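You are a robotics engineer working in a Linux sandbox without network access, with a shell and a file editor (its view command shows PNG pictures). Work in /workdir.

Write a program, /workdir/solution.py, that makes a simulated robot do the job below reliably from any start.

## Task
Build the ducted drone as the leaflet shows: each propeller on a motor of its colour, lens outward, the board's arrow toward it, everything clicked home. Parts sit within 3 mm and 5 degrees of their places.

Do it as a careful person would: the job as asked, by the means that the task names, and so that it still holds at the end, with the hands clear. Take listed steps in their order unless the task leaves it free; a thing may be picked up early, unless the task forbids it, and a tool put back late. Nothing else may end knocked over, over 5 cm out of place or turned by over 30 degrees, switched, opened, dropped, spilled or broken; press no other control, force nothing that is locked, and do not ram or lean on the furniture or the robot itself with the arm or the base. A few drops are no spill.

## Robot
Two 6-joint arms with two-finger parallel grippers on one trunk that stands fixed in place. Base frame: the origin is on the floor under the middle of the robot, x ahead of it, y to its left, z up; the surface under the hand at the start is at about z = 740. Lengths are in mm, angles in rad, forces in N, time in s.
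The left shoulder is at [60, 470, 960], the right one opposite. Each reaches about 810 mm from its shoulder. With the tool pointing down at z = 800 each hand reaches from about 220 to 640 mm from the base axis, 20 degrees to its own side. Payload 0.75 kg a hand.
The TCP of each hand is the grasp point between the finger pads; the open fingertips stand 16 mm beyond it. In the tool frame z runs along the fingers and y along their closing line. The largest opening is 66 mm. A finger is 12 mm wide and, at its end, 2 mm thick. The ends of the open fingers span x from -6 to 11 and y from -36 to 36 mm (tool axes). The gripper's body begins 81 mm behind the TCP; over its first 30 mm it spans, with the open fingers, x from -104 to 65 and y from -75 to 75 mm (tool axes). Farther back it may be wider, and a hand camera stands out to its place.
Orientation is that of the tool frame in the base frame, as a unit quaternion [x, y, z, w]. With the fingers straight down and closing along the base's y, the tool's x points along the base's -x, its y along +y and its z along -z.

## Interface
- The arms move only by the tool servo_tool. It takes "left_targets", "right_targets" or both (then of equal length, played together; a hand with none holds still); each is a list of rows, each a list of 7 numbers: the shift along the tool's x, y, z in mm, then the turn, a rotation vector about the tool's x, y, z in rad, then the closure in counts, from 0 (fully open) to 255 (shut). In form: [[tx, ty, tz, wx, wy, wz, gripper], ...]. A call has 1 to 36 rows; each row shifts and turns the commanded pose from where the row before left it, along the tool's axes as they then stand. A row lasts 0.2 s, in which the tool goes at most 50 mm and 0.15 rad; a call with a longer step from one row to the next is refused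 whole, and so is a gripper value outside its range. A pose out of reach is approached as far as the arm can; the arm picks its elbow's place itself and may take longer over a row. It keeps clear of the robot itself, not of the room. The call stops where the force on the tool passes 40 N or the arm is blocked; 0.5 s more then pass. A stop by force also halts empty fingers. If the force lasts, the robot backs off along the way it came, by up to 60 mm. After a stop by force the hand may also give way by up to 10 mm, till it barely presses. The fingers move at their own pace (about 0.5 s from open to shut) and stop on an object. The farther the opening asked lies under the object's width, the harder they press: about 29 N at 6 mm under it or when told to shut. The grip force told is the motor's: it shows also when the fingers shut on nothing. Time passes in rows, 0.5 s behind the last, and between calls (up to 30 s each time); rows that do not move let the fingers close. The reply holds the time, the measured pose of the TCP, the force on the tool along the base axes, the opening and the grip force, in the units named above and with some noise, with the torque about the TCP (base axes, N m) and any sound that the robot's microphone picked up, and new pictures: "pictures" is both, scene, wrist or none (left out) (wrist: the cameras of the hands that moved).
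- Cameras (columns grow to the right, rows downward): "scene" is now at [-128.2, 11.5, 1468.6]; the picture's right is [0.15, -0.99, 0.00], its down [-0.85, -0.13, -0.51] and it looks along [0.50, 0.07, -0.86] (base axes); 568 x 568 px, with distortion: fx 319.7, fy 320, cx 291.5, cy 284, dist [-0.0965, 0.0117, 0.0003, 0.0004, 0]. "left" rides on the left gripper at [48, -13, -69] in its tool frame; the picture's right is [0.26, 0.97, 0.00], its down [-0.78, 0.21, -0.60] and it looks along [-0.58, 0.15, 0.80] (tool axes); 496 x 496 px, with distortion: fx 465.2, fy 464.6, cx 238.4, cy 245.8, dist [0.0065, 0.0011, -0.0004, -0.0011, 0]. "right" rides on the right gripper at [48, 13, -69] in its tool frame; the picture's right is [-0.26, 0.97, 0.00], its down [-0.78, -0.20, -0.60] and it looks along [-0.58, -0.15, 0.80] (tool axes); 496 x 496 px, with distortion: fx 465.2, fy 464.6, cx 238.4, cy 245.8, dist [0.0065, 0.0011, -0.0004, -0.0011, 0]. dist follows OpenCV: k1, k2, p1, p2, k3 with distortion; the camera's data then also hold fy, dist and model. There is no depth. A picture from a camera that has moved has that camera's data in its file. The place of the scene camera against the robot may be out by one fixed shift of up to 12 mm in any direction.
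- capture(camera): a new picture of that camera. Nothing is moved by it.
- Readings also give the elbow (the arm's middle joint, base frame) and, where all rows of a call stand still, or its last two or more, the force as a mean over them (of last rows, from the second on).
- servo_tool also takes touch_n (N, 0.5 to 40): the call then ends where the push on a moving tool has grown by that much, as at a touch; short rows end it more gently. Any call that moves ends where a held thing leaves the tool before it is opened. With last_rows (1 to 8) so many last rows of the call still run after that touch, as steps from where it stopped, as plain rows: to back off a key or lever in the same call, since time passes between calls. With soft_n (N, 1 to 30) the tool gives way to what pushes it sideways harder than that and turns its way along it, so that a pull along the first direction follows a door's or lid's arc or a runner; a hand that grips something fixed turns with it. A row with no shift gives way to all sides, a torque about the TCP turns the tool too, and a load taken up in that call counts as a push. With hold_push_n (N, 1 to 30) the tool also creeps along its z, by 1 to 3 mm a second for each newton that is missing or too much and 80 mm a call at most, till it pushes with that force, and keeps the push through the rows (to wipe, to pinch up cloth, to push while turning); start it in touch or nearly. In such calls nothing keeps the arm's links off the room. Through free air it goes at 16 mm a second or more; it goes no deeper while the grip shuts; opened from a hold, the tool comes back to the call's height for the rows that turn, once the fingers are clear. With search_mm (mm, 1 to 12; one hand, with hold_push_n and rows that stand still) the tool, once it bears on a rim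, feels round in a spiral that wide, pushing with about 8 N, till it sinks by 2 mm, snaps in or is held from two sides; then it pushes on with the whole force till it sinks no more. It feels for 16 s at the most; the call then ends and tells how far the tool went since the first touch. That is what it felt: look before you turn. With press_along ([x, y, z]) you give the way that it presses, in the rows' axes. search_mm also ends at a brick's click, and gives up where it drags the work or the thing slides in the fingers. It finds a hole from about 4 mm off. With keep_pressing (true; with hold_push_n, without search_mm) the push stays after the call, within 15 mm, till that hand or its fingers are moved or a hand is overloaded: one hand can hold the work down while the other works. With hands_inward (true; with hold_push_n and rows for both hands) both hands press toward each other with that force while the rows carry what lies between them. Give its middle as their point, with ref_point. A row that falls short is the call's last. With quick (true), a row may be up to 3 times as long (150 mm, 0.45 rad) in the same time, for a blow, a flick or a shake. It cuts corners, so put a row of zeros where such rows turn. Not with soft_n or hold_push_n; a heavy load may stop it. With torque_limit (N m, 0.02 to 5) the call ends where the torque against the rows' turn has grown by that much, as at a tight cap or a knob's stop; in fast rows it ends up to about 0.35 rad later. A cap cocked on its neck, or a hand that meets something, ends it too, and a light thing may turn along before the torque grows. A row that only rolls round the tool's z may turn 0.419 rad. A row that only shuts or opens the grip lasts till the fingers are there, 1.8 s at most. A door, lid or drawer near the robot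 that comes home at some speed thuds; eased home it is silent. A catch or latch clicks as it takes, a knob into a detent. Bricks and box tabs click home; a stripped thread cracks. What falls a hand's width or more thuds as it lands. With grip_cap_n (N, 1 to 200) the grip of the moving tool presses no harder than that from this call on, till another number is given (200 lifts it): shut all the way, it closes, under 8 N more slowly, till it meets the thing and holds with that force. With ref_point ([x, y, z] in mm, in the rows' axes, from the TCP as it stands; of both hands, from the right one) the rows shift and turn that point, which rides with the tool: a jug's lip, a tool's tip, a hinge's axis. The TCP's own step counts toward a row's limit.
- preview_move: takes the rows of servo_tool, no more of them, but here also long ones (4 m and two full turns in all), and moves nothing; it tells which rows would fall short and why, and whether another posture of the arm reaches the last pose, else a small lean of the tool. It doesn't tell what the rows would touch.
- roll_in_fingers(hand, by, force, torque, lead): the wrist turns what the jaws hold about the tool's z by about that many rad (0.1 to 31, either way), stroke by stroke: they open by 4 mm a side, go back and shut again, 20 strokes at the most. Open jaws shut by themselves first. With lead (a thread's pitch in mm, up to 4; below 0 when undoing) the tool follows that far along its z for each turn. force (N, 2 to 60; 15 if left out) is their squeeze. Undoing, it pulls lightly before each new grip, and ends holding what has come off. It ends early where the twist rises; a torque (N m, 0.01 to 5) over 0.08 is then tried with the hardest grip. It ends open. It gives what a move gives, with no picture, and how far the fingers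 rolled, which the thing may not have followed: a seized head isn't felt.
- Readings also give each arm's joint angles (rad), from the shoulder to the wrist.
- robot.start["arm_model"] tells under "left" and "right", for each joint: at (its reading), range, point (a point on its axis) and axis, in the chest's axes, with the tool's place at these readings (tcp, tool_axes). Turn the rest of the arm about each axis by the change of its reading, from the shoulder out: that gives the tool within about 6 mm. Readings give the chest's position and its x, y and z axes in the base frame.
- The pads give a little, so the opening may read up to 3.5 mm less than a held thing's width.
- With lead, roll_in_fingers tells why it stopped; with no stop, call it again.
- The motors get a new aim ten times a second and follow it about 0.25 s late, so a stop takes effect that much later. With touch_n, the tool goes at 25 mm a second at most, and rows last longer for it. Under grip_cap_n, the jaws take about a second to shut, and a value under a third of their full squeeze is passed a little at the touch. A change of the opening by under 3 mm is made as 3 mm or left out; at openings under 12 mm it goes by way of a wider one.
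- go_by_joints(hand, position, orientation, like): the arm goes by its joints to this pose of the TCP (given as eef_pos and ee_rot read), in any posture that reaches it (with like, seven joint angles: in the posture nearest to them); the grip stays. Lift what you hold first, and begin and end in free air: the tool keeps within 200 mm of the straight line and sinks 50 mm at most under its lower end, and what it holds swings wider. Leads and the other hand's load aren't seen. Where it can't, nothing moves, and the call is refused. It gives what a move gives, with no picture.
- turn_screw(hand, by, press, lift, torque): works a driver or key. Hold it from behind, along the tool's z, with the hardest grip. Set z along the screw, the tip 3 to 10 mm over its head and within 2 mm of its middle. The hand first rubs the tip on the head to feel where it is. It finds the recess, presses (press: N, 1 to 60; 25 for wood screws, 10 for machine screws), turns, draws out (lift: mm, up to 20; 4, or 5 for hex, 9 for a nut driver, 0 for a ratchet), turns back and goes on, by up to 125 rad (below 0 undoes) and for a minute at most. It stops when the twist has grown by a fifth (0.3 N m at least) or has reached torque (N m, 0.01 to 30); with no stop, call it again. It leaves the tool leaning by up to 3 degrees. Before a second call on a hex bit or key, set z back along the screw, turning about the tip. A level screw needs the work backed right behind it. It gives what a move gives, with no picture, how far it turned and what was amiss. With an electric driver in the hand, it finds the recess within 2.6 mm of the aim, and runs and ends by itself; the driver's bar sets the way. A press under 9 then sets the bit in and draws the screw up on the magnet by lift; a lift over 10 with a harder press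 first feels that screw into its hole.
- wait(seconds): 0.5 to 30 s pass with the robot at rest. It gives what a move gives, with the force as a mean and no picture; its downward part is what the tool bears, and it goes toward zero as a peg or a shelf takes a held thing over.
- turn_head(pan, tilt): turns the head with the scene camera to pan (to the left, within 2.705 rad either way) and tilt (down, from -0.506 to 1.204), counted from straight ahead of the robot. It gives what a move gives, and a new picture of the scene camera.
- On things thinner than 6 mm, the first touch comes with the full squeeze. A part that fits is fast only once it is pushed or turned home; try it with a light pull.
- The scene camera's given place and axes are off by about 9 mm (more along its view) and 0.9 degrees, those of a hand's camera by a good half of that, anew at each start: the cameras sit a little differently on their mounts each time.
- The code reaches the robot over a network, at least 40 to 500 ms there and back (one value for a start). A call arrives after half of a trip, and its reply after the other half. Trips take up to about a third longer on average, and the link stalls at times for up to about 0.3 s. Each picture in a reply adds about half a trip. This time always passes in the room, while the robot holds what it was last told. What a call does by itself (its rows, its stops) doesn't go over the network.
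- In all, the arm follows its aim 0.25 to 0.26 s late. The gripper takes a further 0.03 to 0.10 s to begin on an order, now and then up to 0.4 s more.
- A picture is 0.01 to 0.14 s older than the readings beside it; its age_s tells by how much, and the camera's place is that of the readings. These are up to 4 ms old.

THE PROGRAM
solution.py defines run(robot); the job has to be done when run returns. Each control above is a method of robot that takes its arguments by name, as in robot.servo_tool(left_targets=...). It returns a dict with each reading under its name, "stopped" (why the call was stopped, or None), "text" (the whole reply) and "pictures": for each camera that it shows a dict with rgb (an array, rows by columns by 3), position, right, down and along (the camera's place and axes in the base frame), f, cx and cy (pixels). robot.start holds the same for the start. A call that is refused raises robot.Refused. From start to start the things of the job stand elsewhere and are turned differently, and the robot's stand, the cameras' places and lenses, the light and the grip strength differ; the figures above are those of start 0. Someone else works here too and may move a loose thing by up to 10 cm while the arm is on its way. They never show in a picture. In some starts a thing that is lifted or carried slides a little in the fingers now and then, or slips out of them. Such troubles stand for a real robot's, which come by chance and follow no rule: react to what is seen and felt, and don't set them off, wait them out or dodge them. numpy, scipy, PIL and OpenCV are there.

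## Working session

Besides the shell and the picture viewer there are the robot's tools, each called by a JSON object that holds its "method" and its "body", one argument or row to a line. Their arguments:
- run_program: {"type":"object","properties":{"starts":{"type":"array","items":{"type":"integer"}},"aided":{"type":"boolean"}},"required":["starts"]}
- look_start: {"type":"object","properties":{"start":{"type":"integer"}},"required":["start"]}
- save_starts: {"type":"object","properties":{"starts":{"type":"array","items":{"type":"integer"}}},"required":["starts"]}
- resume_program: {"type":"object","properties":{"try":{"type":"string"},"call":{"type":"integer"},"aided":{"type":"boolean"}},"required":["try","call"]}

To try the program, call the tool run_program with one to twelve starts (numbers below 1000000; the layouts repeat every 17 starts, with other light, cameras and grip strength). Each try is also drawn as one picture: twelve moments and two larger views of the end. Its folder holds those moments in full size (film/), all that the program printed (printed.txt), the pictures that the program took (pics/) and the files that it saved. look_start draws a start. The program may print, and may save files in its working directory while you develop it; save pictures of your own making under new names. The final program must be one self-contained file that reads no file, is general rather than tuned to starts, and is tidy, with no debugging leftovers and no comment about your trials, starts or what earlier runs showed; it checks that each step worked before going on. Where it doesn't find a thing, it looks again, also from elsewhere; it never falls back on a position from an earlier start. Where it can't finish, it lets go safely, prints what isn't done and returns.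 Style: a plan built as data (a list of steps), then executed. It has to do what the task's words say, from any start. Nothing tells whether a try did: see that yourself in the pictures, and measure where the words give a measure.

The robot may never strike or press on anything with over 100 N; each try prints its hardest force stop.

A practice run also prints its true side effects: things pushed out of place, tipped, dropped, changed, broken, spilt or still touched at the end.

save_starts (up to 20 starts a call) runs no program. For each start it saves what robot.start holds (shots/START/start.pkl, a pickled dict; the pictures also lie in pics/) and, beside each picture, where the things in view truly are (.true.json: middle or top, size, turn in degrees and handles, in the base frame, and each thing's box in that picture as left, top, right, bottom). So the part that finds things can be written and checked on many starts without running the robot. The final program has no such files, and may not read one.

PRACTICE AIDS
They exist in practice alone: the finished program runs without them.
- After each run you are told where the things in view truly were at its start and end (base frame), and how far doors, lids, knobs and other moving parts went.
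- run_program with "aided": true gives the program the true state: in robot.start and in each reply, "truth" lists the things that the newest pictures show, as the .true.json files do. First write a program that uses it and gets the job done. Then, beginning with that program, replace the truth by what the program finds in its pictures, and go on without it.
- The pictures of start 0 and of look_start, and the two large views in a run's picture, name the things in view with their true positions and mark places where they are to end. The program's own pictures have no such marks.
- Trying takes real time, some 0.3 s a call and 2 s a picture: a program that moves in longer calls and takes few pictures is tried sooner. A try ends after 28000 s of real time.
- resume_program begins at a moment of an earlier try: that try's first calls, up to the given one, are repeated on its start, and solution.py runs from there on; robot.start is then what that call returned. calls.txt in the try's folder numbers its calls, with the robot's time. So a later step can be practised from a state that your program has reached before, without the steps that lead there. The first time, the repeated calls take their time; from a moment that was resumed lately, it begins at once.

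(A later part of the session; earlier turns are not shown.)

```bash
cd /workdir; cat src/h_job.py
```

```text
# ====================================================================== the job
class Builder(Hands):
    """The steps of the job. Each can be begun again after a setback."""

    def survey(self):
        world = self.world
        for arm in world.arms:
            world.track(arm, arm.fingers, ())
            arm.jump(self.home(arm))
        self.overview()
        world.measure_edge()
        for thing in sorted(world.things.values(), key=lambda thing: -thing.kind.radius * (thing.kind.blob > 40 or thing is world.chassis)):
            if thing.guess is None:
                tray = world.trays[thing.kind is DUCT]
                if thing is not world.chassis and tray.guess is not None and thing not in world.trays:
                    thing.last = tray.middle
                self.found_from_overview(thing)
        world.orient_tray()
        self.locate(world.chassis)

    def place_chassis(self):
        chassis = self.world.chassis
        self.locate(chassis)
        transfer, gain, blockers, swept = self.chooser.workplace()
        if gain > 15:
            for thing in blockers:
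                self.carry(thing, self.chooser.clearing(thing, swept))
            self.slide(transfer)
        chassis.last = chassis.middle

    def seats(self, seat):
        return self.world.chassis.pose @ np.array([seat.pose @ flat(degrees=turn) for turn in seat.turns])

    def fetch(self, thing, seat):
        """Get a part into a hand, after moving it or a neighbour to a better place if need be."""
        taking = self.chooser.taking(thing, self.seats(seat))
        note('taking', thing.name, taking.cost, taking.arm and taking.arm.side)  # dev
        if taking.cost > 60:
            first, move = self.chooser.preparation(thing, self.seats(seat))
            note('  prepare', first.name, move.cost, move.arm and describe(move.target))  # dev
            if move.cost < taking.cost:
                self.carry(first, move)
                taking = self.chooser.taking(thing, self.seats(seat))
        if taking.arm is None:
            self.view(thing.middle, 150)
            thing.lose()
            raise Setback(f'no hand can take the {thing.name}')
        self.pick(taking.arm, thing, taking.grasp)

    def fit(self, name, seat):
        world = self.world
        thing, chassis = world.things[name], world.chassis
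        for arm in world.arms:
            if world.held(arm) not in (None, thing):
                self.set_aside(arm)
        if chassis.guess is None or length((chassis.middle - chassis.last)[:2]) > 25:
            self.place_chassis()
        self.locate(thing)
        lies_in = self.lies_in(thing, seat, LOOSE)
        if thing.clicks is None or not lies_in:
            thing.clicks = max(world.clicks, world.clicks_due)
        if not lies_in:
            if thing.holder is None:
                self.fetch(thing, seat)
            if thing.holder.grasp not in thing.kind.grasps:
                self.hand_over(thing, self.seats(seat))
            arm = thing.holder
            target = self.chooser.placing(thing, self.seats(seat)).target
            if target is None:
                self.set_aside(arm)
                raise Setback(f'the hand cannot take the {name} to its seat as it holds it')
            self.insert(arm, thing, seat._replace(pose=inv(chassis.pose) @ target))
            if not self.clicked(thing):
                self.press(arm, thing.middle, (11, 17, 23) if seat.clicks and thing.kind is not DUCT else (7,))
            self.let_go(arm)
        if seat.clicks and not self.clicked(thing):
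            self.push_home(thing, seat)
        self.check(thing, seat)
        for other in world.loosened():
            if seat.clicks and not self.clicked(thing):
                self.push_home(other)
        if seat.clicks and not self.clicked(thing):
            raise Setback(f'the {name} did not click')
        world.mount(thing, self.nearest(thing, seat).pose)

    def check(self, thing, seat):
        """See that a part is in its seat, in the picture taken on letting go or else in a better one."""
        world, height = self.world, 3.5 if seat.clicks else 2
        for arm in world.arms:
            if (arm.sees(thing.middle, 40) and world.track(arm, world.chassis) and world.track(arm, thing)
                    and self.lies_in(thing, seat, height)):
                note('  checked', self.misfit(thing, self.nearest(thing, seat)) * DEG)  # dev
                return
        world.allow_move(thing, 1, 1)
        self.see(self.view(thing.middle, 150), world.chassis, thing)
        note('  checked again', self.misfit(thing, self.nearest(thing, seat)) * DEG)  # dev
        if not self.lies_in(thing, seat, height):
            raise Setback(f'the {thing.name} is not in its seat')

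    def recover(self):
        """After a setback: find out what the hands still hold, and lift them clear."""
        for arm in self.world.arms:
            arm.look()
            thing = self.world.held(arm)
            if thing and not arm.grasp.fits(arm.gap):
                thing.lose()
                thing = arm.grasp = None
            if thing and self.clicked(thing):
                self.let_go(arm)
            if thing is None and arm.closure == 255:
                arm.relax()
                arm.set_gap(min(arm.gap + 12, 66))
            arm.move(*self.above(arm, arm.tip, TABLE + 70) or [arm.tip], speed=8, still=1, look=True)

    def clear_hands(self):
        """Put down what the hands still hold and take them away from the work."""
        for arm in self.world.arms:
            if self.world.held(arm):
                self.set_aside(arm)
            self.park(arm)

    def attempt(self, title, action, arguments):
        """Carry out a step, beginning it again after each setback. True if it is done."""
        note('STEP', title, 'time %.0f' % (CALLS[-1][2]['time'] if CALLS else 0))  # dev
        for number in range(ATTEMPTS):
            try:
                if number:
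                    self.recover()
                action(self, *arguments)
                return True
            except Exception as trouble:
                note('SETBACK', trouble, '' if isinstance(trouble, Setback) else traceback.format_exc())  # dev
                print(len(CALLS), end=' ')  # dev
                print(f'Setback on the way to {title}: {trouble}')
        return False


ATTEMPTS = 8
PLAN = [('look over the table', Builder.survey, ()),
        ('slide the chassis within easy reach', Builder.place_chassis, ()),
        ('fit the flight board', Builder.fit, ('flight board', Seat(flat(z=DECK), 11, (0,), False))),
        ('fit the nose camera', Builder.fit, ('nose camera', Seat(flat(NOSE, z=DECK), 5.2, (0,), True))),
        ('fit the canopy', Builder.fit, ('canopy', Seat(flat(z=DECK), 11, ENDS, True))),
        ('fit the antenna', Builder.fit, ('antenna', Seat(flat(TAIL, z=DECK), 9, ROUND, True)))]
PLAN += [(f'fit {name}', Builder.fit, (name, Seat(flat(*motor, BELL_TOP), 7, ROUND, True)))
         for name, motor in zip(('pink propeller 1', 'green propeller 1', 'green propeller 2', 'pink propeller 2'), MOTORS)]
PLAN += [(f'fit duct {n}', Builder.fit, (f'duct {n}', Seat(flat(*motor, DECK), 20, ROUND, True))) for n, motor in enumerate(MOTORS, 1)]
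PLAN += [('fit the battery', Builder.fit, ('battery', Seat(flat(z=POCKET), 7.2, ENDS, True)))]


def run(robot):
    builder, steps = Builder(robot), list(PLAN)
    OPT['b'] = builder  # dev
    while steps and builder.attempt(*steps[0]):
        steps.pop(0)
    builder.attempt('clear the hands', Builder.clear_hands, ())
    print('Not done: ' + '; '.join(title for title, _, _ in steps) if steps else 'The drone is built.')
```

{"method": "run_program", "body": {
  "starts": [0,3]
}}

```text
start 0: the program ran to its end; ended at 299 s after 116 calls; force stops 0; side effects: none; picture: runs/023_start0/film.png
truly, at the start (base frame, mm): ducted drone chassis middle [485.0, 48.0, 753.0], turned -91.0 degrees; flight board middle [445.0, -141.0, 756.0], turned -90.0 degrees; duct middle [401.0, 406.0, 757.0], turned -107.0 degrees; small green propeller middle [330.0, -151.0, 758.0], turned -90.0 degrees; duct middle [514.0, 371.0, 757.0], turned -107.0 degrees; small pink propeller middle [378.0, -151.0, 758.0], turned -90.0 degrees; duct middle [367.0, 293.0, 757.0], turned -107.0 degrees; small pink propeller middle [330.0, -255.0, 758.0], turned -90.0 degrees; duct middle [480.0, 259.0, 757.0], turned -107.0 degrees; small green propeller middle [378.0, -255.0, 758.0], turned -90.0 degrees; nose camera middle [442.0, -207.0, 758.0], turned -90.0 degrees; tail antenna middle [295.0, -133.0, 753.0], turned 77.0 degrees; canopy middle [519.0, -172.0, 758.0], turned 88.0 degrees; clip-in battery middle [552.0, -238.0, 757.0], turned -164.0 degrees; small parts tray middle [442.0, -203.0, 749.0], turned -90.0 degrees; duct tray middle [441.0, 332.0, 745.0], turned -107.0 degrees
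truly, at the end (base frame, mm): ducted drone chassis middle [325.0, 37.0, 753.0], turned -91.0 degrees; duct middle [401.0, 406.0, 757.0], turned -107.0 degrees; small green propeller middle [329.0, -151.0, 758.0], turned -90.0 degrees; duct middle [276.0, -27.0, 759.0], turned -17.0 degrees; small pink propeller middle [276.0, -27.0, 764.0], turned -122.0 degrees; duct middle [367.0, 293.0, 757.0], turned -107.0 degrees; small pink propeller middle [330.0, -255.0, 758.0], turned -90.0 degrees; duct middle [480.0, 259.0, 757.0], turned -107.0 degrees; small green propeller middle [378.0, -255.0, 758.0], turned -90.0 degrees; nose camera middle [442.0, -207.0, 758.0], turned -90.0 degrees; tail antenna middle [294.0, -133.0, 753.0], turned 77.0 degrees; canopy middle [325.0, 36.0, 760.0], turned 89.0 degrees; clip-in battery middle [552.0, -238.0, 757.0], turned -163.0 degrees; duct tray middle [441.0, 332.0, 745.0], turned -107.0 degrees; small parts tray middle [441.0, -203.0, 749.0], turned -90.0 degrees
pops 0 clicks 2 2
The drone is built.

start 3: the program ran to its end; ended at 277 s after 119 calls; force stops 0; side effects: none; picture: runs/023_start3/film.png
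truly, at the start (base frame, mm): ducted drone chassis middle [553.0, 49.0, 753.0], turned 21.0 degrees; flight board middle [485.0, -157.0, 756.0], turned -79.0 degrees; duct middle [436.0, 411.0, 757.0], turned -95.0 degrees; small green propeller middle [373.0, -187.0, 758.0], turned -79.0 degrees; duct middle [553.0, 400.0, 757.0], turned -95.0 degrees; small pink propeller middle [420.0, -179.0, 758.0], turned -79.0 degrees; duct middle [438.0, 286.0, 757.0], turned -100.0 degrees; small pink propeller middle [392.0, -290.0, 758.0], turned -79.0 degrees; duct middle [542.0, 282.0, 757.0], turned -95.0 degrees; small green propeller middle [439.0, -281.0, 758.0], turned -79.0 degrees; nose camera middle [527.0, -118.0, 758.0], turned 107.0 degrees; tail antenna middle [469.0, -111.0, 754.0], turned 51.0 degrees; canopy middle [566.0, -155.0, 758.0], turned -79.0 degrees; clip-in battery middle [612.0, -266.0, 757.0], turned -125.0 degrees; small parts tray middle [493.0, -218.0, 749.0], turned -79.0 degrees; duct tray middle [489.0, 347.0, 745.0], turned -95.0 degrees
truly, at the end (base frame, mm): ducted drone chassis middle [367.0, -2.0, 753.0], turned 3.0 degrees; duct middle [436.0, 411.0, 757.0], turned -95.0 degrees; small green propeller middle [372.0, -188.0, 758.0], turned -79.0 degrees; duct middle [434.0, -45.0, 759.0], turned -150.0 degrees; small pink propeller middle [434.0, -45.0, 764.0], turned -132.0 degrees; duct middle [438.0, 286.0, 757.0], turned -100.0 degrees; small pink propeller middle [392.0, -290.0, 758.0], turned -79.0 degrees; duct middle [542.0, 282.0, 757.0], turned -95.0 degrees; small green propeller middle [439.0, -281.0, 758.0], turned -79.0 degrees; nose camera middle [526.0, -118.0, 758.0], turned 107.0 degrees; tail antenna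 middle [468.0, -111.0, 753.0], turned 70.0 degrees; canopy middle [368.0, -2.0, 760.0], turned 4.0 degrees; clip-in battery middle [612.0, -266.0, 757.0], turned -125.0 degrees; duct tray middle [489.0, 347.0, 745.0], turned -95.0 degrees; small parts tray middle [492.0, -218.0, 749.0], turned -79.0 degrees
pops 0 clicks 2 2
The drone is built.
```

```bash
cd /workdir; cat src/e_world.py
```

```text
# ====================================================================== seeing
CELL, GOOD_SHARE, TUMBLED = 2.5, 0.72, spread((9, 9, 7), (6, 6, 7))
GRID = np.stack(np.meshgrid(np.arange(150, 800, CELL), np.arange(-620, 620, CELL), indexing='ij'), -1)


def plan_view(eye, image, height):
    """A picture's map as seen from straight above at a height; NaN outside the picture."""
    points = apply(inv(eye.camera), np.dstack([GRID, np.full(GRID.shape[:2], height)]))
    pixels = np.where(points[..., 2:] > 50, eye.picture.project(points), -9).astype(np.float32)
    return cv2.remap(image.astype(np.float32), pixels[..., 0], pixels[..., 1], cv2.INTER_LINEAR, borderValue=np.nan)


def blurred(image, mm):
    return ndimage.gaussian_filter(np.nan_to_num(image), mm / CELL, truncate=2.5)


def on_level(eye, pixel, height):
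    """Where the line of sight through a pixel meets a height."""
    camera = eye.camera
    ray = camera[:3, :3] @ eye.picture.rays(pixel)
    return camera[:3, 3] + ray * (height - camera[2, 3]) / ray[2]


class World:
    """All that is known of the things and of where the hands and cameras truly are."""

    def __init__(self, robot):
        self.beliefs = beliefs = Filter()
        self.head, self.left, self.right = Head(robot, beliefs), Arm(robot, 'left', beliefs), Arm(robot, 'right', beliefs)
        self.arms, self.edge, self.clicks_due = (self.right, self.left), None, 0
        kinds = {'parts tray': PARTS_TRAY, 'duct tray': DUCT_TRAY, 'chassis': CHASSIS, 'battery': BATTERY,
                 'flight board': BOARD, 'nose camera': CAMERA, 'canopy': CANOPY, 'antenna': ANTENNA,
                 **{f'pink propeller {n}': PROPELLERS[PINK] for n in (1, 2)},
                 **{f'green propeller {n}': PROPELLERS[GREEN] for n in (1, 2)},
                 **{f'duct {n}': DUCT for n in (1, 2, 3, 4)}}
        self.things = {name: Thing(name, kind, beliefs, 0 if kind is CHASSIS else 1 if 'duct' in name else -1) for name, kind in kinds.items()}
        self.chassis, self.trays = self.things['chassis'], (self.things['parts tray'], self.things['duct tray'])

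    def known(self, *but):
        """The things whose places are known; what is mounted counts as a part of the chassis."""
        return [thing for thing in self.things.values() if thing.guess is not None and thing.base is None and thing not in but]

    @property
    def clicks(self):
        return self.left.clicks + self.right.clicks

    def held(self, arm):
        return next((thing for thing in self.known() if thing.holder is arm), None)

    def empty_arms(self):
        return [arm for arm in self.arms if self.held(arm) is None]

    def mount(self, thing, seat):
        """Make a part one with the chassis."""
        thing.base, thing.guess, self.clicks_due = self.chassis, seat, self.clicks
        self.left.pops, self.right.pops = [], []
        self.chassis.mesh = join([self.chassis.mesh, thing.mesh.moved(seat)])
        self.chassis.cloud = np.vstack([self.chassis.cloud, apply(seat, thing.cloud)])

    def loosened(self):
        """The mounted parts that were nearest to a hand when something was heard to pop out."""
        def distance(thing):
            return np.linalg.norm(apply(thing.pose, thing.cloud)[:, None] - pops, axis=2).min()

        pops = self.left.pops + self.right.pops
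        mounted = [thing for thing in self.things.values() if thing.base and thing.kind is not BOARD]
        return sorted(mounted, key=distance)[:3] if pops else []

    def orient_tray(self):
        """The parts tray's rim looks the same from both ends; the parts on its stands tell which end is which."""
        tray = self.trays[0]
        served = np.array([thing.middle for thing in self.known() if thing.kind.stand])
        if tray.guess is not None and len(served) and apply(inv(tray.pose), served)[:, 0].mean() > 0:
            tray.guess = tray.guess @ flat(degrees=180)

    def floor(self, point):
        """The height of the table or tray under a point."""
        for tray in self.trays:
            if tray.guess is not None and (np.abs(apply(inv(tray.pose), point)) < tray.mesh.points.max(0))[:2].all():
                return TABLE + 5
        return TABLE

    def scenery(self, eye, but):
        view = inv(eye.camera)
        things = [thing for thing in self.known() + [self.left.fingers, self.right.fingers] if thing is not but]
        return Layer(eye.picture, [thing.mesh.moved(view @ thing.pose) for thing in things
                                   if in_view(apply(view, thing.middle), 1.3 * thing.kind.radius, eye.picture)])

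    def compare(self, eye, thing, scenery, tries=1):
        """Fit a thing to a picture near its expected pose: the fit, how odd it is, and a function to accept it."""
        view, middle, picture = inv(eye.camera), thing.middle, eye.picture
        about, expected = apply(view, middle), view @ thing.pose
        H = self.beliefs.rows(thing.slopes(middle)) - self.beliefs.rows(eye.camera_slopes(middle))
        H = np.kron(np.eye(2), view[:3, :3]) @ H
        grain = 0.07 + 0.4 * length(about) / picture.focal[0]
        slant = 1.5 * grain / min(thing.kind.radius, 60)
        noise = spread(np.degrees(slant), (grain, grain, 0.4 * slant * length(about)))
        doubt = H @ self.beliefs.P @ H.T + noise
        fits = []
        for start in first_guesses(thing.mesh, scenery, expected, doubt, about)[:tries]:
            fits.append(fit(thing.mesh, scenery, expected, doubt, about, start))
            if fits[-1].share > GOOD_SHARE:
                break
        result = max(fits, key=lambda one: one.merit)

        def residual():
            return twist(result.pose @ inv(thing.pose) @ eye.camera, about)

        oddness = residual() @ np.linalg.solve(doubt, residual())
        DEBUG.update(thing=thing, result=result, odd=oddness, res=residual())  # dev
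        return result, oddness, lambda: self.beliefs.update(H, noise, result.info, residual)

    def track(self, eye, thing, leeways=((3, 3), (9, 12))):
        """Refine a thing's pose from the newest picture, allowing for more and more of a move.

        True if it is seen, False if it is missing, None if too little of it would show.
        """
        beliefs, scenery = self.beliefs, self.scenery(eye, thing)
        showing = np.count_nonzero(Outline(thing.mesh.moved(inv(eye.camera) @ thing.pose), scenery, 3.5).sign)
        if showing < 10:
            return None
        before, options = beliefs.P.copy(), []
        for i, leeway in enumerate(((0, 0),) + tuple(leeways)):
            self.allow_move(thing, *leeway)
            if i and eye is not self.head and thing.holder is not eye:
                eye.allow_flex()
            result, oddness, accept = self.compare(eye, thing, scenery, tries=4)
            report(eye, 'track')  # dev
            if result.share > (0.5 + 0.05 * i if i or thing.holder is None else 0.4) and result.hits >= 10 and oddness < 30:
                options.append((result.share - 0.07 * i * i, beliefs.P.copy(), accept))
                if result.share > GOOD_SHARE:
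                    break
        beliefs.P = before
        if options:
            _, beliefs.P, accept = max(options, key=lambda option: option[0])
            accept()
        return bool(options) or (None if showing < 25 else False)

    def allow_move(self, thing, degrees, mm):
        """Allow for a thing having slid on its support, or between the fingers that hold it."""
        tilt = thing.kind.tilt * min(mm / 3, 1)
        self.beliefs.loosen(thing.name, spread(degrees * np.array([0.4, 1, 0.4]), mm * np.array([0.5, 0.1, 0.5])) if thing.holder
                            else spread((tilt, tilt, degrees), (mm, mm, tilt)))

    def spots(self, eye, thing, near):
        """Places where a thing's colour shows and nothing known explains it, the likeliest first."""
        kind, picture, height, scenery = thing.kind, eye.picture, TABLE + 15, self.scenery(eye, thing)

        def covered(materials, margin):
            return ndimage.binary_dilation(plan_view(eye, scenery.mask(materials), height) > 0, iterations=margin)

        if kind.colour in HUES:
            alike = [c for c in HUES if abs((HUES[c][0] - HUES[kind.colour][0] + 180) % 360 - 180) < 30]
            image = plan_view(eye, picture.likeness(kind.colour), height) * ~covered(alike, 3)
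        else:
            shade = plan_view(eye, picture.likeness(PLAIN), height)
            light = shade > np.nanpercentile(np.r_[shade[40:200].ravel(), 0], 75) - 0.3
            shade -= blurred(shade * light, 90) / (blurred(1.0 * light, 90) + 1e-3)
            if kind.colour == WHITE:
                tray = covered([SLATE], 1) & np.isfinite(shade)
                grey = np.median(np.r_[shade[tray & ~covered([BLACK], 2)], -0.6])
                on_tray = ndimage.binary_erosion(tray, iterations=3) * (1 - shade / grey - 0.35) / 0.35
                on_table = ~covered([SLATE, BLACK], 5) * (shade > -0.45) * (np.abs(shade) - 0.03) / 0.1
                image = np.clip(on_tray + on_table, 0, 1) * (plan_view(eye, picture.vivid, height) < 0.25)
            else:
                image = np.clip((-shade - 0.25) / 0.3, 0, 1)
        response = blurred(image, 0.6 * kind.blob) - blurred(image, 1.3 * kind.blob)
        peaks = (response == ndimage.maximum_filter(response, int(1.5 * kind.blob / CELL) | 1)) & (response > 0.012)
        promise = np.sqrt(response[peaks]) / (1 + (np.linalg.norm(GRID[peaks] - near[:2], axis=1) / 260) ** 4)
        return [np.r_[GRID[peaks][i], height] for i in np.argsort(-promise)[:6] if promise[i] > 0.1 * promise.max()]

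    def guesses(self, eye, thing, scenery, spot, rests, lift):
        """The likeliest poses of a thing at a spot of the picture, out of all turns and the given ways of lying."""
        kind, picture, view = thing.kind, eye.picture, inv(eye.camera)
        pixel, scale = picture.project(apply(view, spot)), picture.focal[0] / length(apply(view, spot))
        floor = TABLE if thing in self.trays else self.floor(spot)
        floor += max(lift, 0.7 * kind.stand * (floor > TABLE))
        reach = 0.7 * kind.blob + (18 if kind.colour == WHITE else 4)
        step, trials = np.clip(np.degrees(10 / (scale * kind.radius)), 6, 15), []
        for rest in rests:
            period = kind.period if rest[2, 2] > 0.99 else 360
            for yaw in np.linspace(0, period, max(round(period / step), 1), endpoint=False):
                T = pose(rz(np.radians(yaw)) @ rest)
                anchor = apply(T, kind.anchor)
                height = floor + anchor[2] - apply(T, kind.mesh.points)[:, 2].min()
                T[:3, 3] = on_level(eye, pixel, height) - anchor
                shift, score = Outline(thing.mesh.moved(view @ T), scenery, 3).best_shift(scale * reach)
                T[:3, 3] = on_level(eye, pixel + shift, height) - anchor
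                trials.append((score, T))
        twins = [other.middle for other in self.known(thing) if other.kind.colour == kind.colour]
        return [T for score, T in sorted(trials, key=lambda trial: -trial[0])[:5]
                if score > 0.15 and all(length(apply(T, kind.middle) - twin) > 12 for twin in twins)]

    def choose(self, eye, thing, scenery, guesses, doubt):
        """Of several poses, the one that fits best after a little shifting and turning: its fit and the pose."""
        kind, options = thing.kind, []
        for T in guesses:
            thing.put(T, doubt)
            result = self.compare(eye, thing, scenery)[0]
            found = eye.camera @ result.pose
            pixel = eye.picture.project(apply(result.pose, kind.middle))
            T = flat(degrees=np.degrees(rotvec(found[:3, :3] @ T[:3, :3].T)[2])) @ T
            T[:3, 3] += on_level(eye, pixel, thing.middle[2]) - apply(T, kind.middle)
            options.append((result, found if doubt is TUMBLED else T))
            report(eye, '  option')  # dev
        return max(options, key=lambda option: option[0].merit)

    def search(self, eye, thing, spots):
        """Look for a thing at these spots of the newest picture. True if it is found.

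        A part that may have been upset is also looked for on its other faces, and tipped on top of something.
        """
        thing.guess = thing.holder = None
        kind, scenery, options = thing.kind, self.scenery(eye, thing), []
        ways, doubt = [(kind.rests[:1], 0)], kind.doubt
        if thing.upset and thing is not self.chassis and eye is not self.head:
            tipped = [tip @ rest for rest in kind.rests for tip in TIPPED]
            ways, doubt = ways + [(kind.rests[1:], 0), (kind.rests, 20), (tipped, 6)], TUMBLED
        trials = list(itertools.product(ways, spots))
        while trials:
            way, spot = trials.pop(0)
            guesses = self.guesses(eye, thing, scenery, spot, *way)
            if guesses:
                result, T = self.choose(eye, thing, scenery, guesses, doubt)
                middle, (weak, strong) = apply(result.pose, kind.middle), np.linalg.eigvalsh(result.info[3:5, 3:5])
                if (result.share > 0.65 and result.hits > 0.5 * kind.radius * eye.picture.focal[0] / length(middle)
                        and eye.picture.shows(middle, 15) and weak > 0.05 * strong):
                    options.append((result.merit, T))
                    trials = [(ways[0], apply(T, kind.middle))] * (way is not ways[0]) + trials * (result.share < 0.85)
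        if options:
            thing.put(max(options, key=lambda option: option[0])[1], doubt)
            self.tell_turn(eye, thing)
            result, _, accept = self.compare(eye, thing, scenery)
            report(eye, 'found')  # dev
            if result.share > 0.6:
                self.beliefs.loosen(thing.name, spread((0, 0, 20), (50, 50, 0)))
                accept()
                return True
        thing.guess = None
        return False

    def tell_turn(self, eye, thing):
        """Turn a thing that looks much the same from several sides if it fits the picture better so. True if it does."""
        if not thing.kind.mistaken:
            return thing.kind is BATTERY and self.tell_side(eye, thing)
        scenery, merits, guess = self.scenery(eye, thing), [], thing.guess
        turned = [guess @ flat(degrees=degrees) for degrees in (0,) + thing.kind.mistaken]
        before = self.beliefs.P.copy()
        self.allow_move(thing, 1, 0.5)
        for thing.guess in turned:
            result = self.compare(eye, thing, scenery)[0]
            painted = Layer(eye.picture, [thing.mesh.moved(result.pose)]).mask([thing.kind.colour]) > 0
            merits.append(result.merit + 40 * eye.picture.likeness(thing.kind.colour)[painted].sum() / max(painted.sum(), 20))
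        best = np.argmax(merits - 2 * np.sign(np.arange(len(merits))))
        thing.guess = turned[best]
        if not best:
            self.beliefs.P = before
        note('   turn', thing.name, np.round(merits))  # dev
        return best > 0

    def tell_side(self, eye, battery):
        """Turn the battery over if the face taken for its top has no print, or the other face has. True if so."""
        picture = eye.picture
        for is_top, T in (True, battery.pose), (False, battery.pose @ BATTERY.over):
            face = inv(eye.camera) @ T
            points = apply(face, LABEL)
            pixels = picture.project(points)
            depth = self.scenery(eye, battery).behind(pixels.reshape(-1, 2))[1].reshape(LABEL.shape[:2])
            shown = (depth > points[..., 2]) & ((pixels > 3) & (pixels < picture.size - 4)).all(-1)
            shown = ndimage.binary_erosion(shown, iterations=3, border_value=1)
            if shown.mean() > 0.4 and (points @ face[:3, 2] / np.linalg.norm(points, axis=2)).mean() < -0.25:
                vivid = sample(picture.vivid, pixels)
                grain = np.median(np.abs(vivid - ndimage.gaussian_filter(vivid, 2.5))[shown]) / np.percentile(vivid[shown], 90)
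                note('   print', is_top, '%.3f' % grain, '%.2f' % shown.mean())  # dev
                if (grain > 0.04) != is_top:
                    battery.put(battery.pose @ BATTERY.over, spread(2, 2), battery.holder)
                    return True
        return False

    def measure_edge(self):
        """Find the table's near edge in the scene picture, as x = edge[0] * y + edge[1]."""
        shade = plan_view(self.head, self.head.picture.likeness(PLAIN), TABLE)
        light = ndimage.binary_opening(shade > np.nanpercentile(shade[40:200, 100:-100], 75) - 0.45, np.ones((3, 9)))
        y, x = GRID[0, 120:-120:8, 1], GRID[light.argmax(0), 0, 0][120:-120:8] - CELL / 2
        slope = np.median((x[12:] - x[:-12]) / (y[12:] - y[:-12]))
        self.edge = slope, np.median(x - slope * y)


def in_view(point, radius, picture):
    """Whether a ball, given in the camera's frame, reaches into the picture."""
    return bool((np.abs(point[:2]) - 1.4 * radius < point[2] * picture.size / picture.focal * 0.55).all())
```

```bash
cd /workdir; cat src/d_robot.py
```

```text
# ====================================================================== the robot
class Filter:
    """A Kalman filter over named groups of six small unknowns."""

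    def __init__(self):
        self.slots, self.x, self.P = {}, np.zeros(0), np.zeros((0, 0))

    def __getitem__(self, key):
        return self.x[self.slots[key]]

    def reset(self, key, covariance):
        if key not in self.slots:
            self.slots[key] = slice(len(self.x), len(self.x) + 6)
            self.x, self.P = np.pad(self.x, (0, 6)), np.pad(self.P, (0, 6))
        self.loosen(key, covariance, keep=0.0)

    def loosen(self, key, covariance, keep=1.0):
        slot = self.slots[key]
        self.x[slot] *= keep
        self.P[slot] *= keep
        self.P[:, slot] *= keep
        self.P[slot, slot] += covariance

    def rows(self, terms):
        H = np.zeros((6, len(self.x)))
        for key, slopes in terms:
            H[:, self.slots[key]] += slopes
        return H

    def update(self, H, noise, info, residual):
        """Take in a fit that was made under this filter's prior; residual() tells how far it lies from the estimate."""
        S = H @ self.P @ H.T + noise
        gain, left_over = self.P @ H.T @ np.linalg.inv(S), noise @ np.linalg.solve(S, residual())
        for _ in range(3):
            self.x += gain @ (residual() - left_over)
        across = H @ self.P
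        self.P -= across.T @ np.linalg.solve(np.eye(6) + info @ S, info) @ across
        self.P = (self.P + self.P.T) / 2


class Thing:
    """A thing whose pose is estimated: in the base frame, or in the hand that holds it."""

    def __init__(self, name, kind, beliefs, side=0):
        self.name, self.kind, self.beliefs = name, kind, beliefs
        self.mesh, self.cloud = kind.mesh, kind.mesh.cloud()
        self.holder = self.guess = self.base = self.clicks = None
        self.last, self.tried, self.upset = np.array([450, 280 * side, TABLE]), [], False

    def lose(self):
        """Forget the pose, but keep where to begin looking."""
        self.last = np.r_[self.middle[:2], TABLE]
        self.holder = self.guess = None

    def put(self, T, doubt, holder=None):
        """Start anew from a pose in the base frame; doubt is given in the holder's axes."""
        self.holder, self.guess = holder, T if holder is None else inv(holder.tip) @ T
        self.beliefs.reset(self.name, doubt)

    @property
    def local(self):
        return nudge(self.beliefs[self.name], apply(self.guess, self.kind.middle)) @ self.guess

    @property
    def pose(self):
        if self.base:
            return self.base.pose @ self.guess
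        return self.local if self.holder is None else self.holder.tip @ self.local

    @property
    def middle(self):
        return apply(self.pose, self.kind.middle)

    def slopes(self, point):
        if self.holder is None:
            return [(self.name, lever(np.eye(3), self.middle, point))]
        return [(self.name, lever(self.holder.tip[:3, :3], self.middle, point))] + self.holder.slopes(point)


class Head:
    """The scene camera."""

    def __init__(self, robot, beliefs):
        self.robot, self.beliefs, self.picture, self.angles = robot, beliefs, None, None

    def look(self, pan, tilt):
        if self.angles == (pan, tilt):
            reply = self.robot.capture(camera='scene')
        else:
            reply, self.angles = self.robot.turn_head(pan=pan, tilt=tilt), (pan, tilt)
            self.beliefs.reset('head', spread(0.8, 10))
        self.picture = Picture(reply['pictures']['scene'], self.picture and self.picture.white)

    @property
    def camera(self):
        return self.picture.pose @ nudge(self.beliefs['head'])

    def camera_slopes(self, point):
        return [('head', lever(self.camera[:3, :3], self.camera[:3, 3], point))]


HAND_BALLS = np.array([(x, side * y, z, radius) for side in (1, -1) for x, y, z, radius in
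                       ((0, 30, -16, 32), (-4, 38, -60, 46), (32, 28, -106, 40), (-109, 42, -110, 10))])
BASE_FRONT, BASE_TOP = 162.0, 825.0


def base_room(tips):
    """How far a hand at these poses stays from the robot's own base."""
    centres = tips[..., :3, :3] @ HAND_BALLS[:, :3].T + tips[..., :3, 3:]
    ahead, over = centres[..., 0, :] - BASE_FRONT, centres[..., 2, :] - BASE_TOP
    distance = np.where((ahead > 0) & (over > 0), np.hypot(ahead, over), np.maximum(ahead, over))
    return (distance - HAND_BALLS[:, 3]).min(-1)


class Arm:
    """One arm. Its joints are waist, shoulder, elbow, roll, wrist and twist; q holds their readings."""

    ELBOW, FOREARM, HAND, TIP = np.array([59.55, 0, 300]), 300.0, 199.7, flat(2.5, 0, 16)
    LOW, HIGH = np.array([-2.6, -1.0, 0.4, -2.8, 0.25, -2.9]), np.array([2.6, 1.19, 2.6, 2.8, 2.1, 2.9])
    STIFFNESS = np.array([150, 265, 227, 40, 100, 20]) * 1e3
    SLACK, SCATTER = np.array([1, 7, 4, 1, 3, 1]) / 1000, np.array([1.6, 4, 5, 2.5, 4.5, 3]) / 1000
    DRIFT = spread(0.35, 1.0)

    def __init__(self, robot, side, beliefs):
        self.robot, self.side, self.beliefs, start = robot, side, beliefs, robot.start
        self.shoulder = np.add(start['arm_model'][side]['point'][1], (0, 0, start['chest position'][2]))
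        self.signs = np.array([-1, 1, 1, -1, 1, -1] if side == 'left' else [1] * 6)
        self.read(start)
        self.picture = Picture(start['pictures'][side])
        self.picture.fresh = False
        self.mount = inv(self.forward(self.q)[0] @ self.TIP) @ self.picture.pose
        self.aim, self.closure, self.grasp, self.clicks, self.pops = self.forward(self.q)[0], 0, None, 0, []
        self.way, self.learned, self.astray = np.ones(6), {1: np.zeros(6), -1: np.zeros(6)}, False
        beliefs.reset(side + ' joints', np.diag(np.radians([1, 1, 1, 2, 2, 4]) ** 2))
        beliefs.reset(side + ' tool', spread(0.7, 2))
        beliefs.reset(side + ' drift', self.DRIFT)
        beliefs.reset(side + ' mount', spread(0.35, (3.5, 3.5, 8)))
        self.fingers = Thing(side + ' fingers', FINGERS, beliefs)
        self.fingers.put(self.tip, spread(0.05, 0.05), self)

    # ---- kinematics
    def forward(self, q):
        """The TCP's pose at these joint angles, and its turn and shift for each joint's turn."""
        waist = rz(q[0])
        upper = waist @ ry(q[1])
        fore = upper @ ry(q[2] - np.pi / 2)
        rolled = fore @ rx(q[3])
        hand = rolled @ ry(q[4])
        elbow = self.shoulder + upper @ self.ELBOW
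        wrist = elbow + fore[:, 0] * self.FOREARM
        tcp = wrist + hand[:, 0] * self.HAND
        axes = np.array([UP, waist[:, 1], waist[:, 1], fore[:, 0], rolled[:, 1], hand[:, 0]])
        arms = tcp - np.array([self.shoulder, self.shoulder, elbow, wrist, wrist, wrist])
        return pose(hand @ rx(q[5]) @ ry(np.pi / 2), tcp), np.vstack([axes.T, np.cross(axes, arms).T])

    def inverse(self, tcp):
        """Joint angles for one TCP pose or a stack of them; NaN where it is too far."""
        x, y, z = np.moveaxis(tcp[..., :3, 3] - self.HAND * tcp[..., :3, 2] - self.shoulder, -1, 0)
        out, upper, fore = np.hypot(x, y), length(self.ELBOW), self.FOREARM
        far, bend = np.hypot(out, z), np.arctan2(self.ELBOW[0], self.ELBOW[2])
        far = np.where((far < upper + fore - 0.5) & (far > 50), far, np.nan)
        waist = np.arctan2(y, x)
        shoulder = np.arctan2(out, z) - np.arccos((upper ** 2 + far ** 2 - fore ** 2) / (2 * upper * far)) - bend
        elbow = np.pi - np.arccos((upper ** 2 + fore ** 2 - far ** 2) / (2 * upper * fore)) + bend
        c, s, cp, sp = np.cos(waist), np.sin(waist), np.sin(shoulder + elbow), -np.cos(shoulder + elbow)
        axes = np.stack([c * cp, s * cp, -sp, -s, c, 0 * c, c * sp, s * sp, cp], -1).reshape(np.shape(c) + (3, 3))
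        M = axes @ tcp[..., :3, :3]
        return np.stack([waist, shoulder, elbow, np.arctan2(M[..., 1, 2], -M[..., 2, 2]),
                         np.arccos(np.clip(M[..., 0, 2], -1, 1)), np.arctan2(M[..., 0, 1], -M[..., 0, 0])], -1)

    @property
    def extra(self):
        return self.TIP @ nudge(self.beliefs[self.side + ' tool'] + self.beliefs[self.side + ' drift'])

    def tip_at(self, q):
        return self.forward(q + self.beliefs[self.side + ' joints'])[0] @ self.extra

    def solve(self, tip):
        """The readings at which the fingertips truly have this pose."""
        return self.inverse(tip @ inv(self.extra)) - self.beliefs[self.side + ' joints']

    def allows(self, q):
        return ((q > self.LOW) & (q < self.HIGH)).all(-1)

    def reading_for(self, tip):
        q = self.solve(tip)
        if not self.allows(q):
            raise Setback(f'the {self.side} arm cannot reach')
        return q

    def strain(self, tips):
        """How awkward poses are for the arm: 0 if easy, infinite if it can't take them."""
        q, room = self.solve(tips), base_room(raised(tips, -15))
        near = np.clip(1 - np.minimum(q - self.LOW, self.HIGH - q) / (0.3, 0.2, 0.3, 0.5, 0.25, 0.5), 0, 1)
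        stretched = np.clip(0.85 - q[..., 2], 0, None) ** 2 * 200
        cost = 30 * (near ** 2).sum(-1) + stretched + np.abs(q[..., 5]) + np.clip(30 - room, 0, None) ** 2 / 12
        return np.where(self.allows(q) & (room > 8), cost, np.inf)

    @property
    def tip(self):
        return self.tip_at(self.q)

    @property
    def camera(self):
        return self.tip @ self.mount @ nudge(self.beliefs[self.side + ' mount'])

    def slopes(self, point):
        tcp, jacobian = self.forward(self.q + self.beliefs[self.side + ' joints'])
        tip = tcp @ self.extra
        local = lever(tip[:3, :3], tip[:3, 3], point)
        return [(self.side + ' joints', lever(np.eye(3), tcp[:3, 3], point) @ jacobian),
                (self.side + ' tool', local), (self.side + ' drift', local)]

    def allow_flex(self):
        """Allow for the arm giving under a load where its readings do not show it."""
        self.beliefs.loosen(self.side + ' drift', spread(0.25, 1.0))

    def sees(self, point, margin):
        return self.picture.fresh and self.picture.shows(apply(inv(self.camera), point), margin)

    def swung(self, q, rise):
        """The readings at which the shoulder alone has raised the hand by so much."""
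        return q + np.eye(6)[1] * rise / self.forward(q)[1][5, 1]

    def camera_slopes(self, point):
        camera = self.camera
        return self.slopes(point) + [(self.side + ' mount', lever(camera[:3, :3], camera[:3, 3], point))]

    # ---- readings
    def read(self, reply):
        """Take in a reply; the TCP's position sharpens the rounded joint angles."""
        q = np.array(reply[self.side + '_joint angles'])[[0, 1, 3, 4, 5, 6]] * self.signs
        tcp, jacobian = self.forward(q)
        told = pose(Rotation.from_quat(reply[self.side + '_ee_rot']).as_matrix(), reply[self.side + '_eef_pos'])
        weights = np.repeat([1000, 12], 3)
        rows = np.vstack([weights[:, None] * jacobian, 2000 * np.eye(6)])
        self.q = q + np.linalg.lstsq(rows, np.r_[weights * twist(told @ inv(tcp), tcp[:3, 3]), np.zeros(6)], rcond=None)[0]
        self.gap = reply[self.side + '_grip_width']
        self.stopped = reply['stopped'] or next((key for key in reply if 'out of reach' in key), None)
        self.force = np.array(reply[self.side + '_ft_force'])

    def take(self, reply):
        before = self.q
        self.read(reply)
        keep = np.exp(-length(self.q - before) / 0.7 - 0.003)
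        self.beliefs.loosen(self.side + ' drift', (1 - keep ** 2) * self.DRIFT, keep)
        heard = str(reply.get('heard'))
        self.clicks += ('snap' in heard or 'click' in heard) - ('pop' in heard)
        if 'pop' in heard:
            self.pops.append(self.tip[:3, 3])
        self.picture.fresh = self.side in reply.get('pictures', {})
        if self.picture.fresh:
            self.picture = Picture(reply['pictures'][self.side], self.picture.white)
            self.picture.fresh = True
        self.fingers.mesh = fingers_shape(self.gap)
        if self.stopped:
            self.aim, self.astray = self.forward(self.q)[0], True

    # ---- moves
    def lag(self, q, way):
        """How far each joint comes to rest from its aim after turning the given way (-1 to 1)."""
        load = np.sin(q[1] + 0.2) + 0.7 * np.sin(q[1] + q[2])
        rising = np.array([-3, 4, -1, -4, -8, -5]) / 1000 + self.learned[1]
        falling = np.array([3, 12 + 21 * load, 17, 4, 4, 5]) / 1000 + self.learned[-1]
        return falling + (rising - falling) * (1 + way) / 2

    def send(self, aims, still=0, look=False, **limits):
        """Lead the motors' aim through these joint angles, a row for each."""
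        rows = []
        for q in aims:
            start, end = self.aim, self.forward(q)[0]
            turn, shift = rotvec(start[:3, :3].T @ end[:3, :3]), end[:3, 3] - start[:3, 3]
            n = int(max(length(turn) / 0.148, length(shift) / 49)) + 1
            rows += [[*((start[:3, :3] @ rot(turn * i / n)).T @ shift / n), *(turn / n)] for i in range(n)]
            self.aim = end
        rows = [[*map(float, row), self.closure] for row in rows + [[0] * 6] * still]
        while rows:
            pictures = 'wrist' if look and len(rows) <= 36 else 'none'
            self.take(self.robot.servo_tool(**{self.side + '_targets': rows[:36]}, pictures=pictures, **limits))
            rows = [] if self.stopped else rows[36:]

    def follow(self, path, trust=0.4, **options):
        """Move through these joint readings, leading each joint by its lag, and learn the lag anew.

        A joint that is to stay has its aim drawn back a little, so that it does not slip on.
        """
        start, way = self.q, np.zeros(6)
        idle, aims = self.inverse(self.aim) - self.way * self.SLACK, []
        for i, q in enumerate(path):
            ahead = path[min(i + 1, len(path) - 1)] - (path[i - 2] if i > 1 else start)
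            way = np.where(np.abs(ahead) > 0.001, np.sign(ahead), way)
            aims.append(np.where(way == 0, idle + q - start, q - self.lag(q, way)))
        self.send(aims, **options)
        self.way = way
        self.astray |= trust > 0 and np.abs(self.q - path[-1]).max() > 0.035
        for sign in 1, -1:
            surprise = np.clip(self.q - path[-1], -0.012, 0.012) * (way == sign) * (not self.stopped)
            self.learned[sign] = np.clip(self.learned[sign] + trust * surprise, -0.015, 0.015)

    def route(self, start, goal, speed):
        """Joint readings from start to the pose goal, a row apart, with the fingertips on a straight line."""
        end, origin = self.reading_for(goal), self.tip_at(start)[:3, 3]
        rows = max(length(goal[:3, 3] - origin) / speed, np.abs(end - start).max() / 0.12)
        time = np.linspace(0, 1, int(1.25 * rows + 2.5) + 1)[1:]
        share = 0.5 * time + 0.25 * (1 - np.cos(np.pi * time))
        blended = start + share[:, None] * (end - start)
        tips = np.array([self.tip_at(q) for q in blended])
        tips[:, :3, 3] = origin + share[:, None] * (goal[:3, 3] - origin)
        lifts = np.arange(0, 90, 5)
        tips[:-1, 2, 3] += lifts[np.argmax([base_room(raised(tips[:-1], lift)) > 5 for lift in lifts], axis=0)]
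        straight = self.solve(tips)
        smooth = self.allows(straight[len(share) // 4:]).all() and np.abs(straight - blended).max() < 0.6
        return list(straight if smooth else blended)

    def move(self, *goals, speed=40.0, **options):
        """Go through these poses in free air."""
        path = [self.q]
        for goal in goals:
            path += self.route(path[-1], goal, speed)
        self.follow(path[1:], **options)
        if self.stopped:
            raise Setback(f'the {self.side} arm was stopped: {self.stopped}')

    def trim(self, goal, point, slack, tries=5):
        """Bring the hand nearer to goal() with those joints that promise most; slack is the spread allowed at point."""
        weights = np.diag(slack) ** -0.5
        for _ in range(tries):
            error = weights * twist(goal() @ inv(self.tip), point)
            if np.abs(error).max() < 1:
                return
            jacobian, options = weights[:, None] * self.slopes(point)[0][1], []
            for used in list(itertools.product((0, 1), repeat=6))[1:]:
                J = jacobian * used
                step = np.linalg.solve(J.T @ J + 300 * np.eye(6), J.T @ error)
                left_over = ((error - J @ step) ** 2).sum() + ((J * self.SCATTER) ** 2).sum() / 3
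                options.append((left_over + 99 * (np.abs(step).max() < 0.002), step))
            step = min(options, key=lambda option: option[0])[1]
            q0, w0 = self.q, self.way  # dev
            self.follow([self.q + step * 0.6, self.q + step], trust=0.5, still=1)
            note('   trim', error / weights * DEG, 'way', w0.astype(int), 'ask', np.round(1000 * step, 1), 'got', np.round(1000 * (self.q - q0), 1))  # dev

    def press(self, point, force, rows=4, **options):
        """Press straight down on a point by leading each joint as far as its softness asks."""
        lead = self.slopes(point)[0][1][5] * -force / self.STIFFNESS
        start = self.inverse(self.aim)
        end = np.where(np.abs(lead) > 0.003, self.q + lead - self.lag(self.q, np.sign(lead)), start)
        self.send([start + (end - start) * (i + 1) / rows for i in range(rows)], **options)

    def relax(self):
        """Stop pressing, without a move."""
        self.send([self.q - self.lag(self.q, 0)])
        self.way = np.zeros(6)

    def look(self):
        self.send([], still=1, look=True)

    def ask_gap(self, gap):
        """Set the opening that the fingers take during the next rows."""
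        self.closure = int(np.clip(round(255 * (1 - gap / 66)), 0, 255))

    def set_gap(self, gap, **options):
        self.ask_gap(gap)
        self.send([], still=3, **options)

    def jump(self, tip):
        """Go to a pose by the joints, which also makes the motors' aim known."""
        q = self.solve(tip)
        aim = self.forward(q - self.lag(q, 0))[0]
        reply = self.robot.go_by_joints(hand=self.side, position=aim[:3, 3].tolist(),
                                        orientation=Rotation.from_matrix(aim[:3, :3]).as_quat().tolist(),
                                        like=np.insert(q * self.signs, 2, 0).tolist())
        self.aim, self.astray, self.way = aim, False, np.zeros(6)
        self.take(reply)
```

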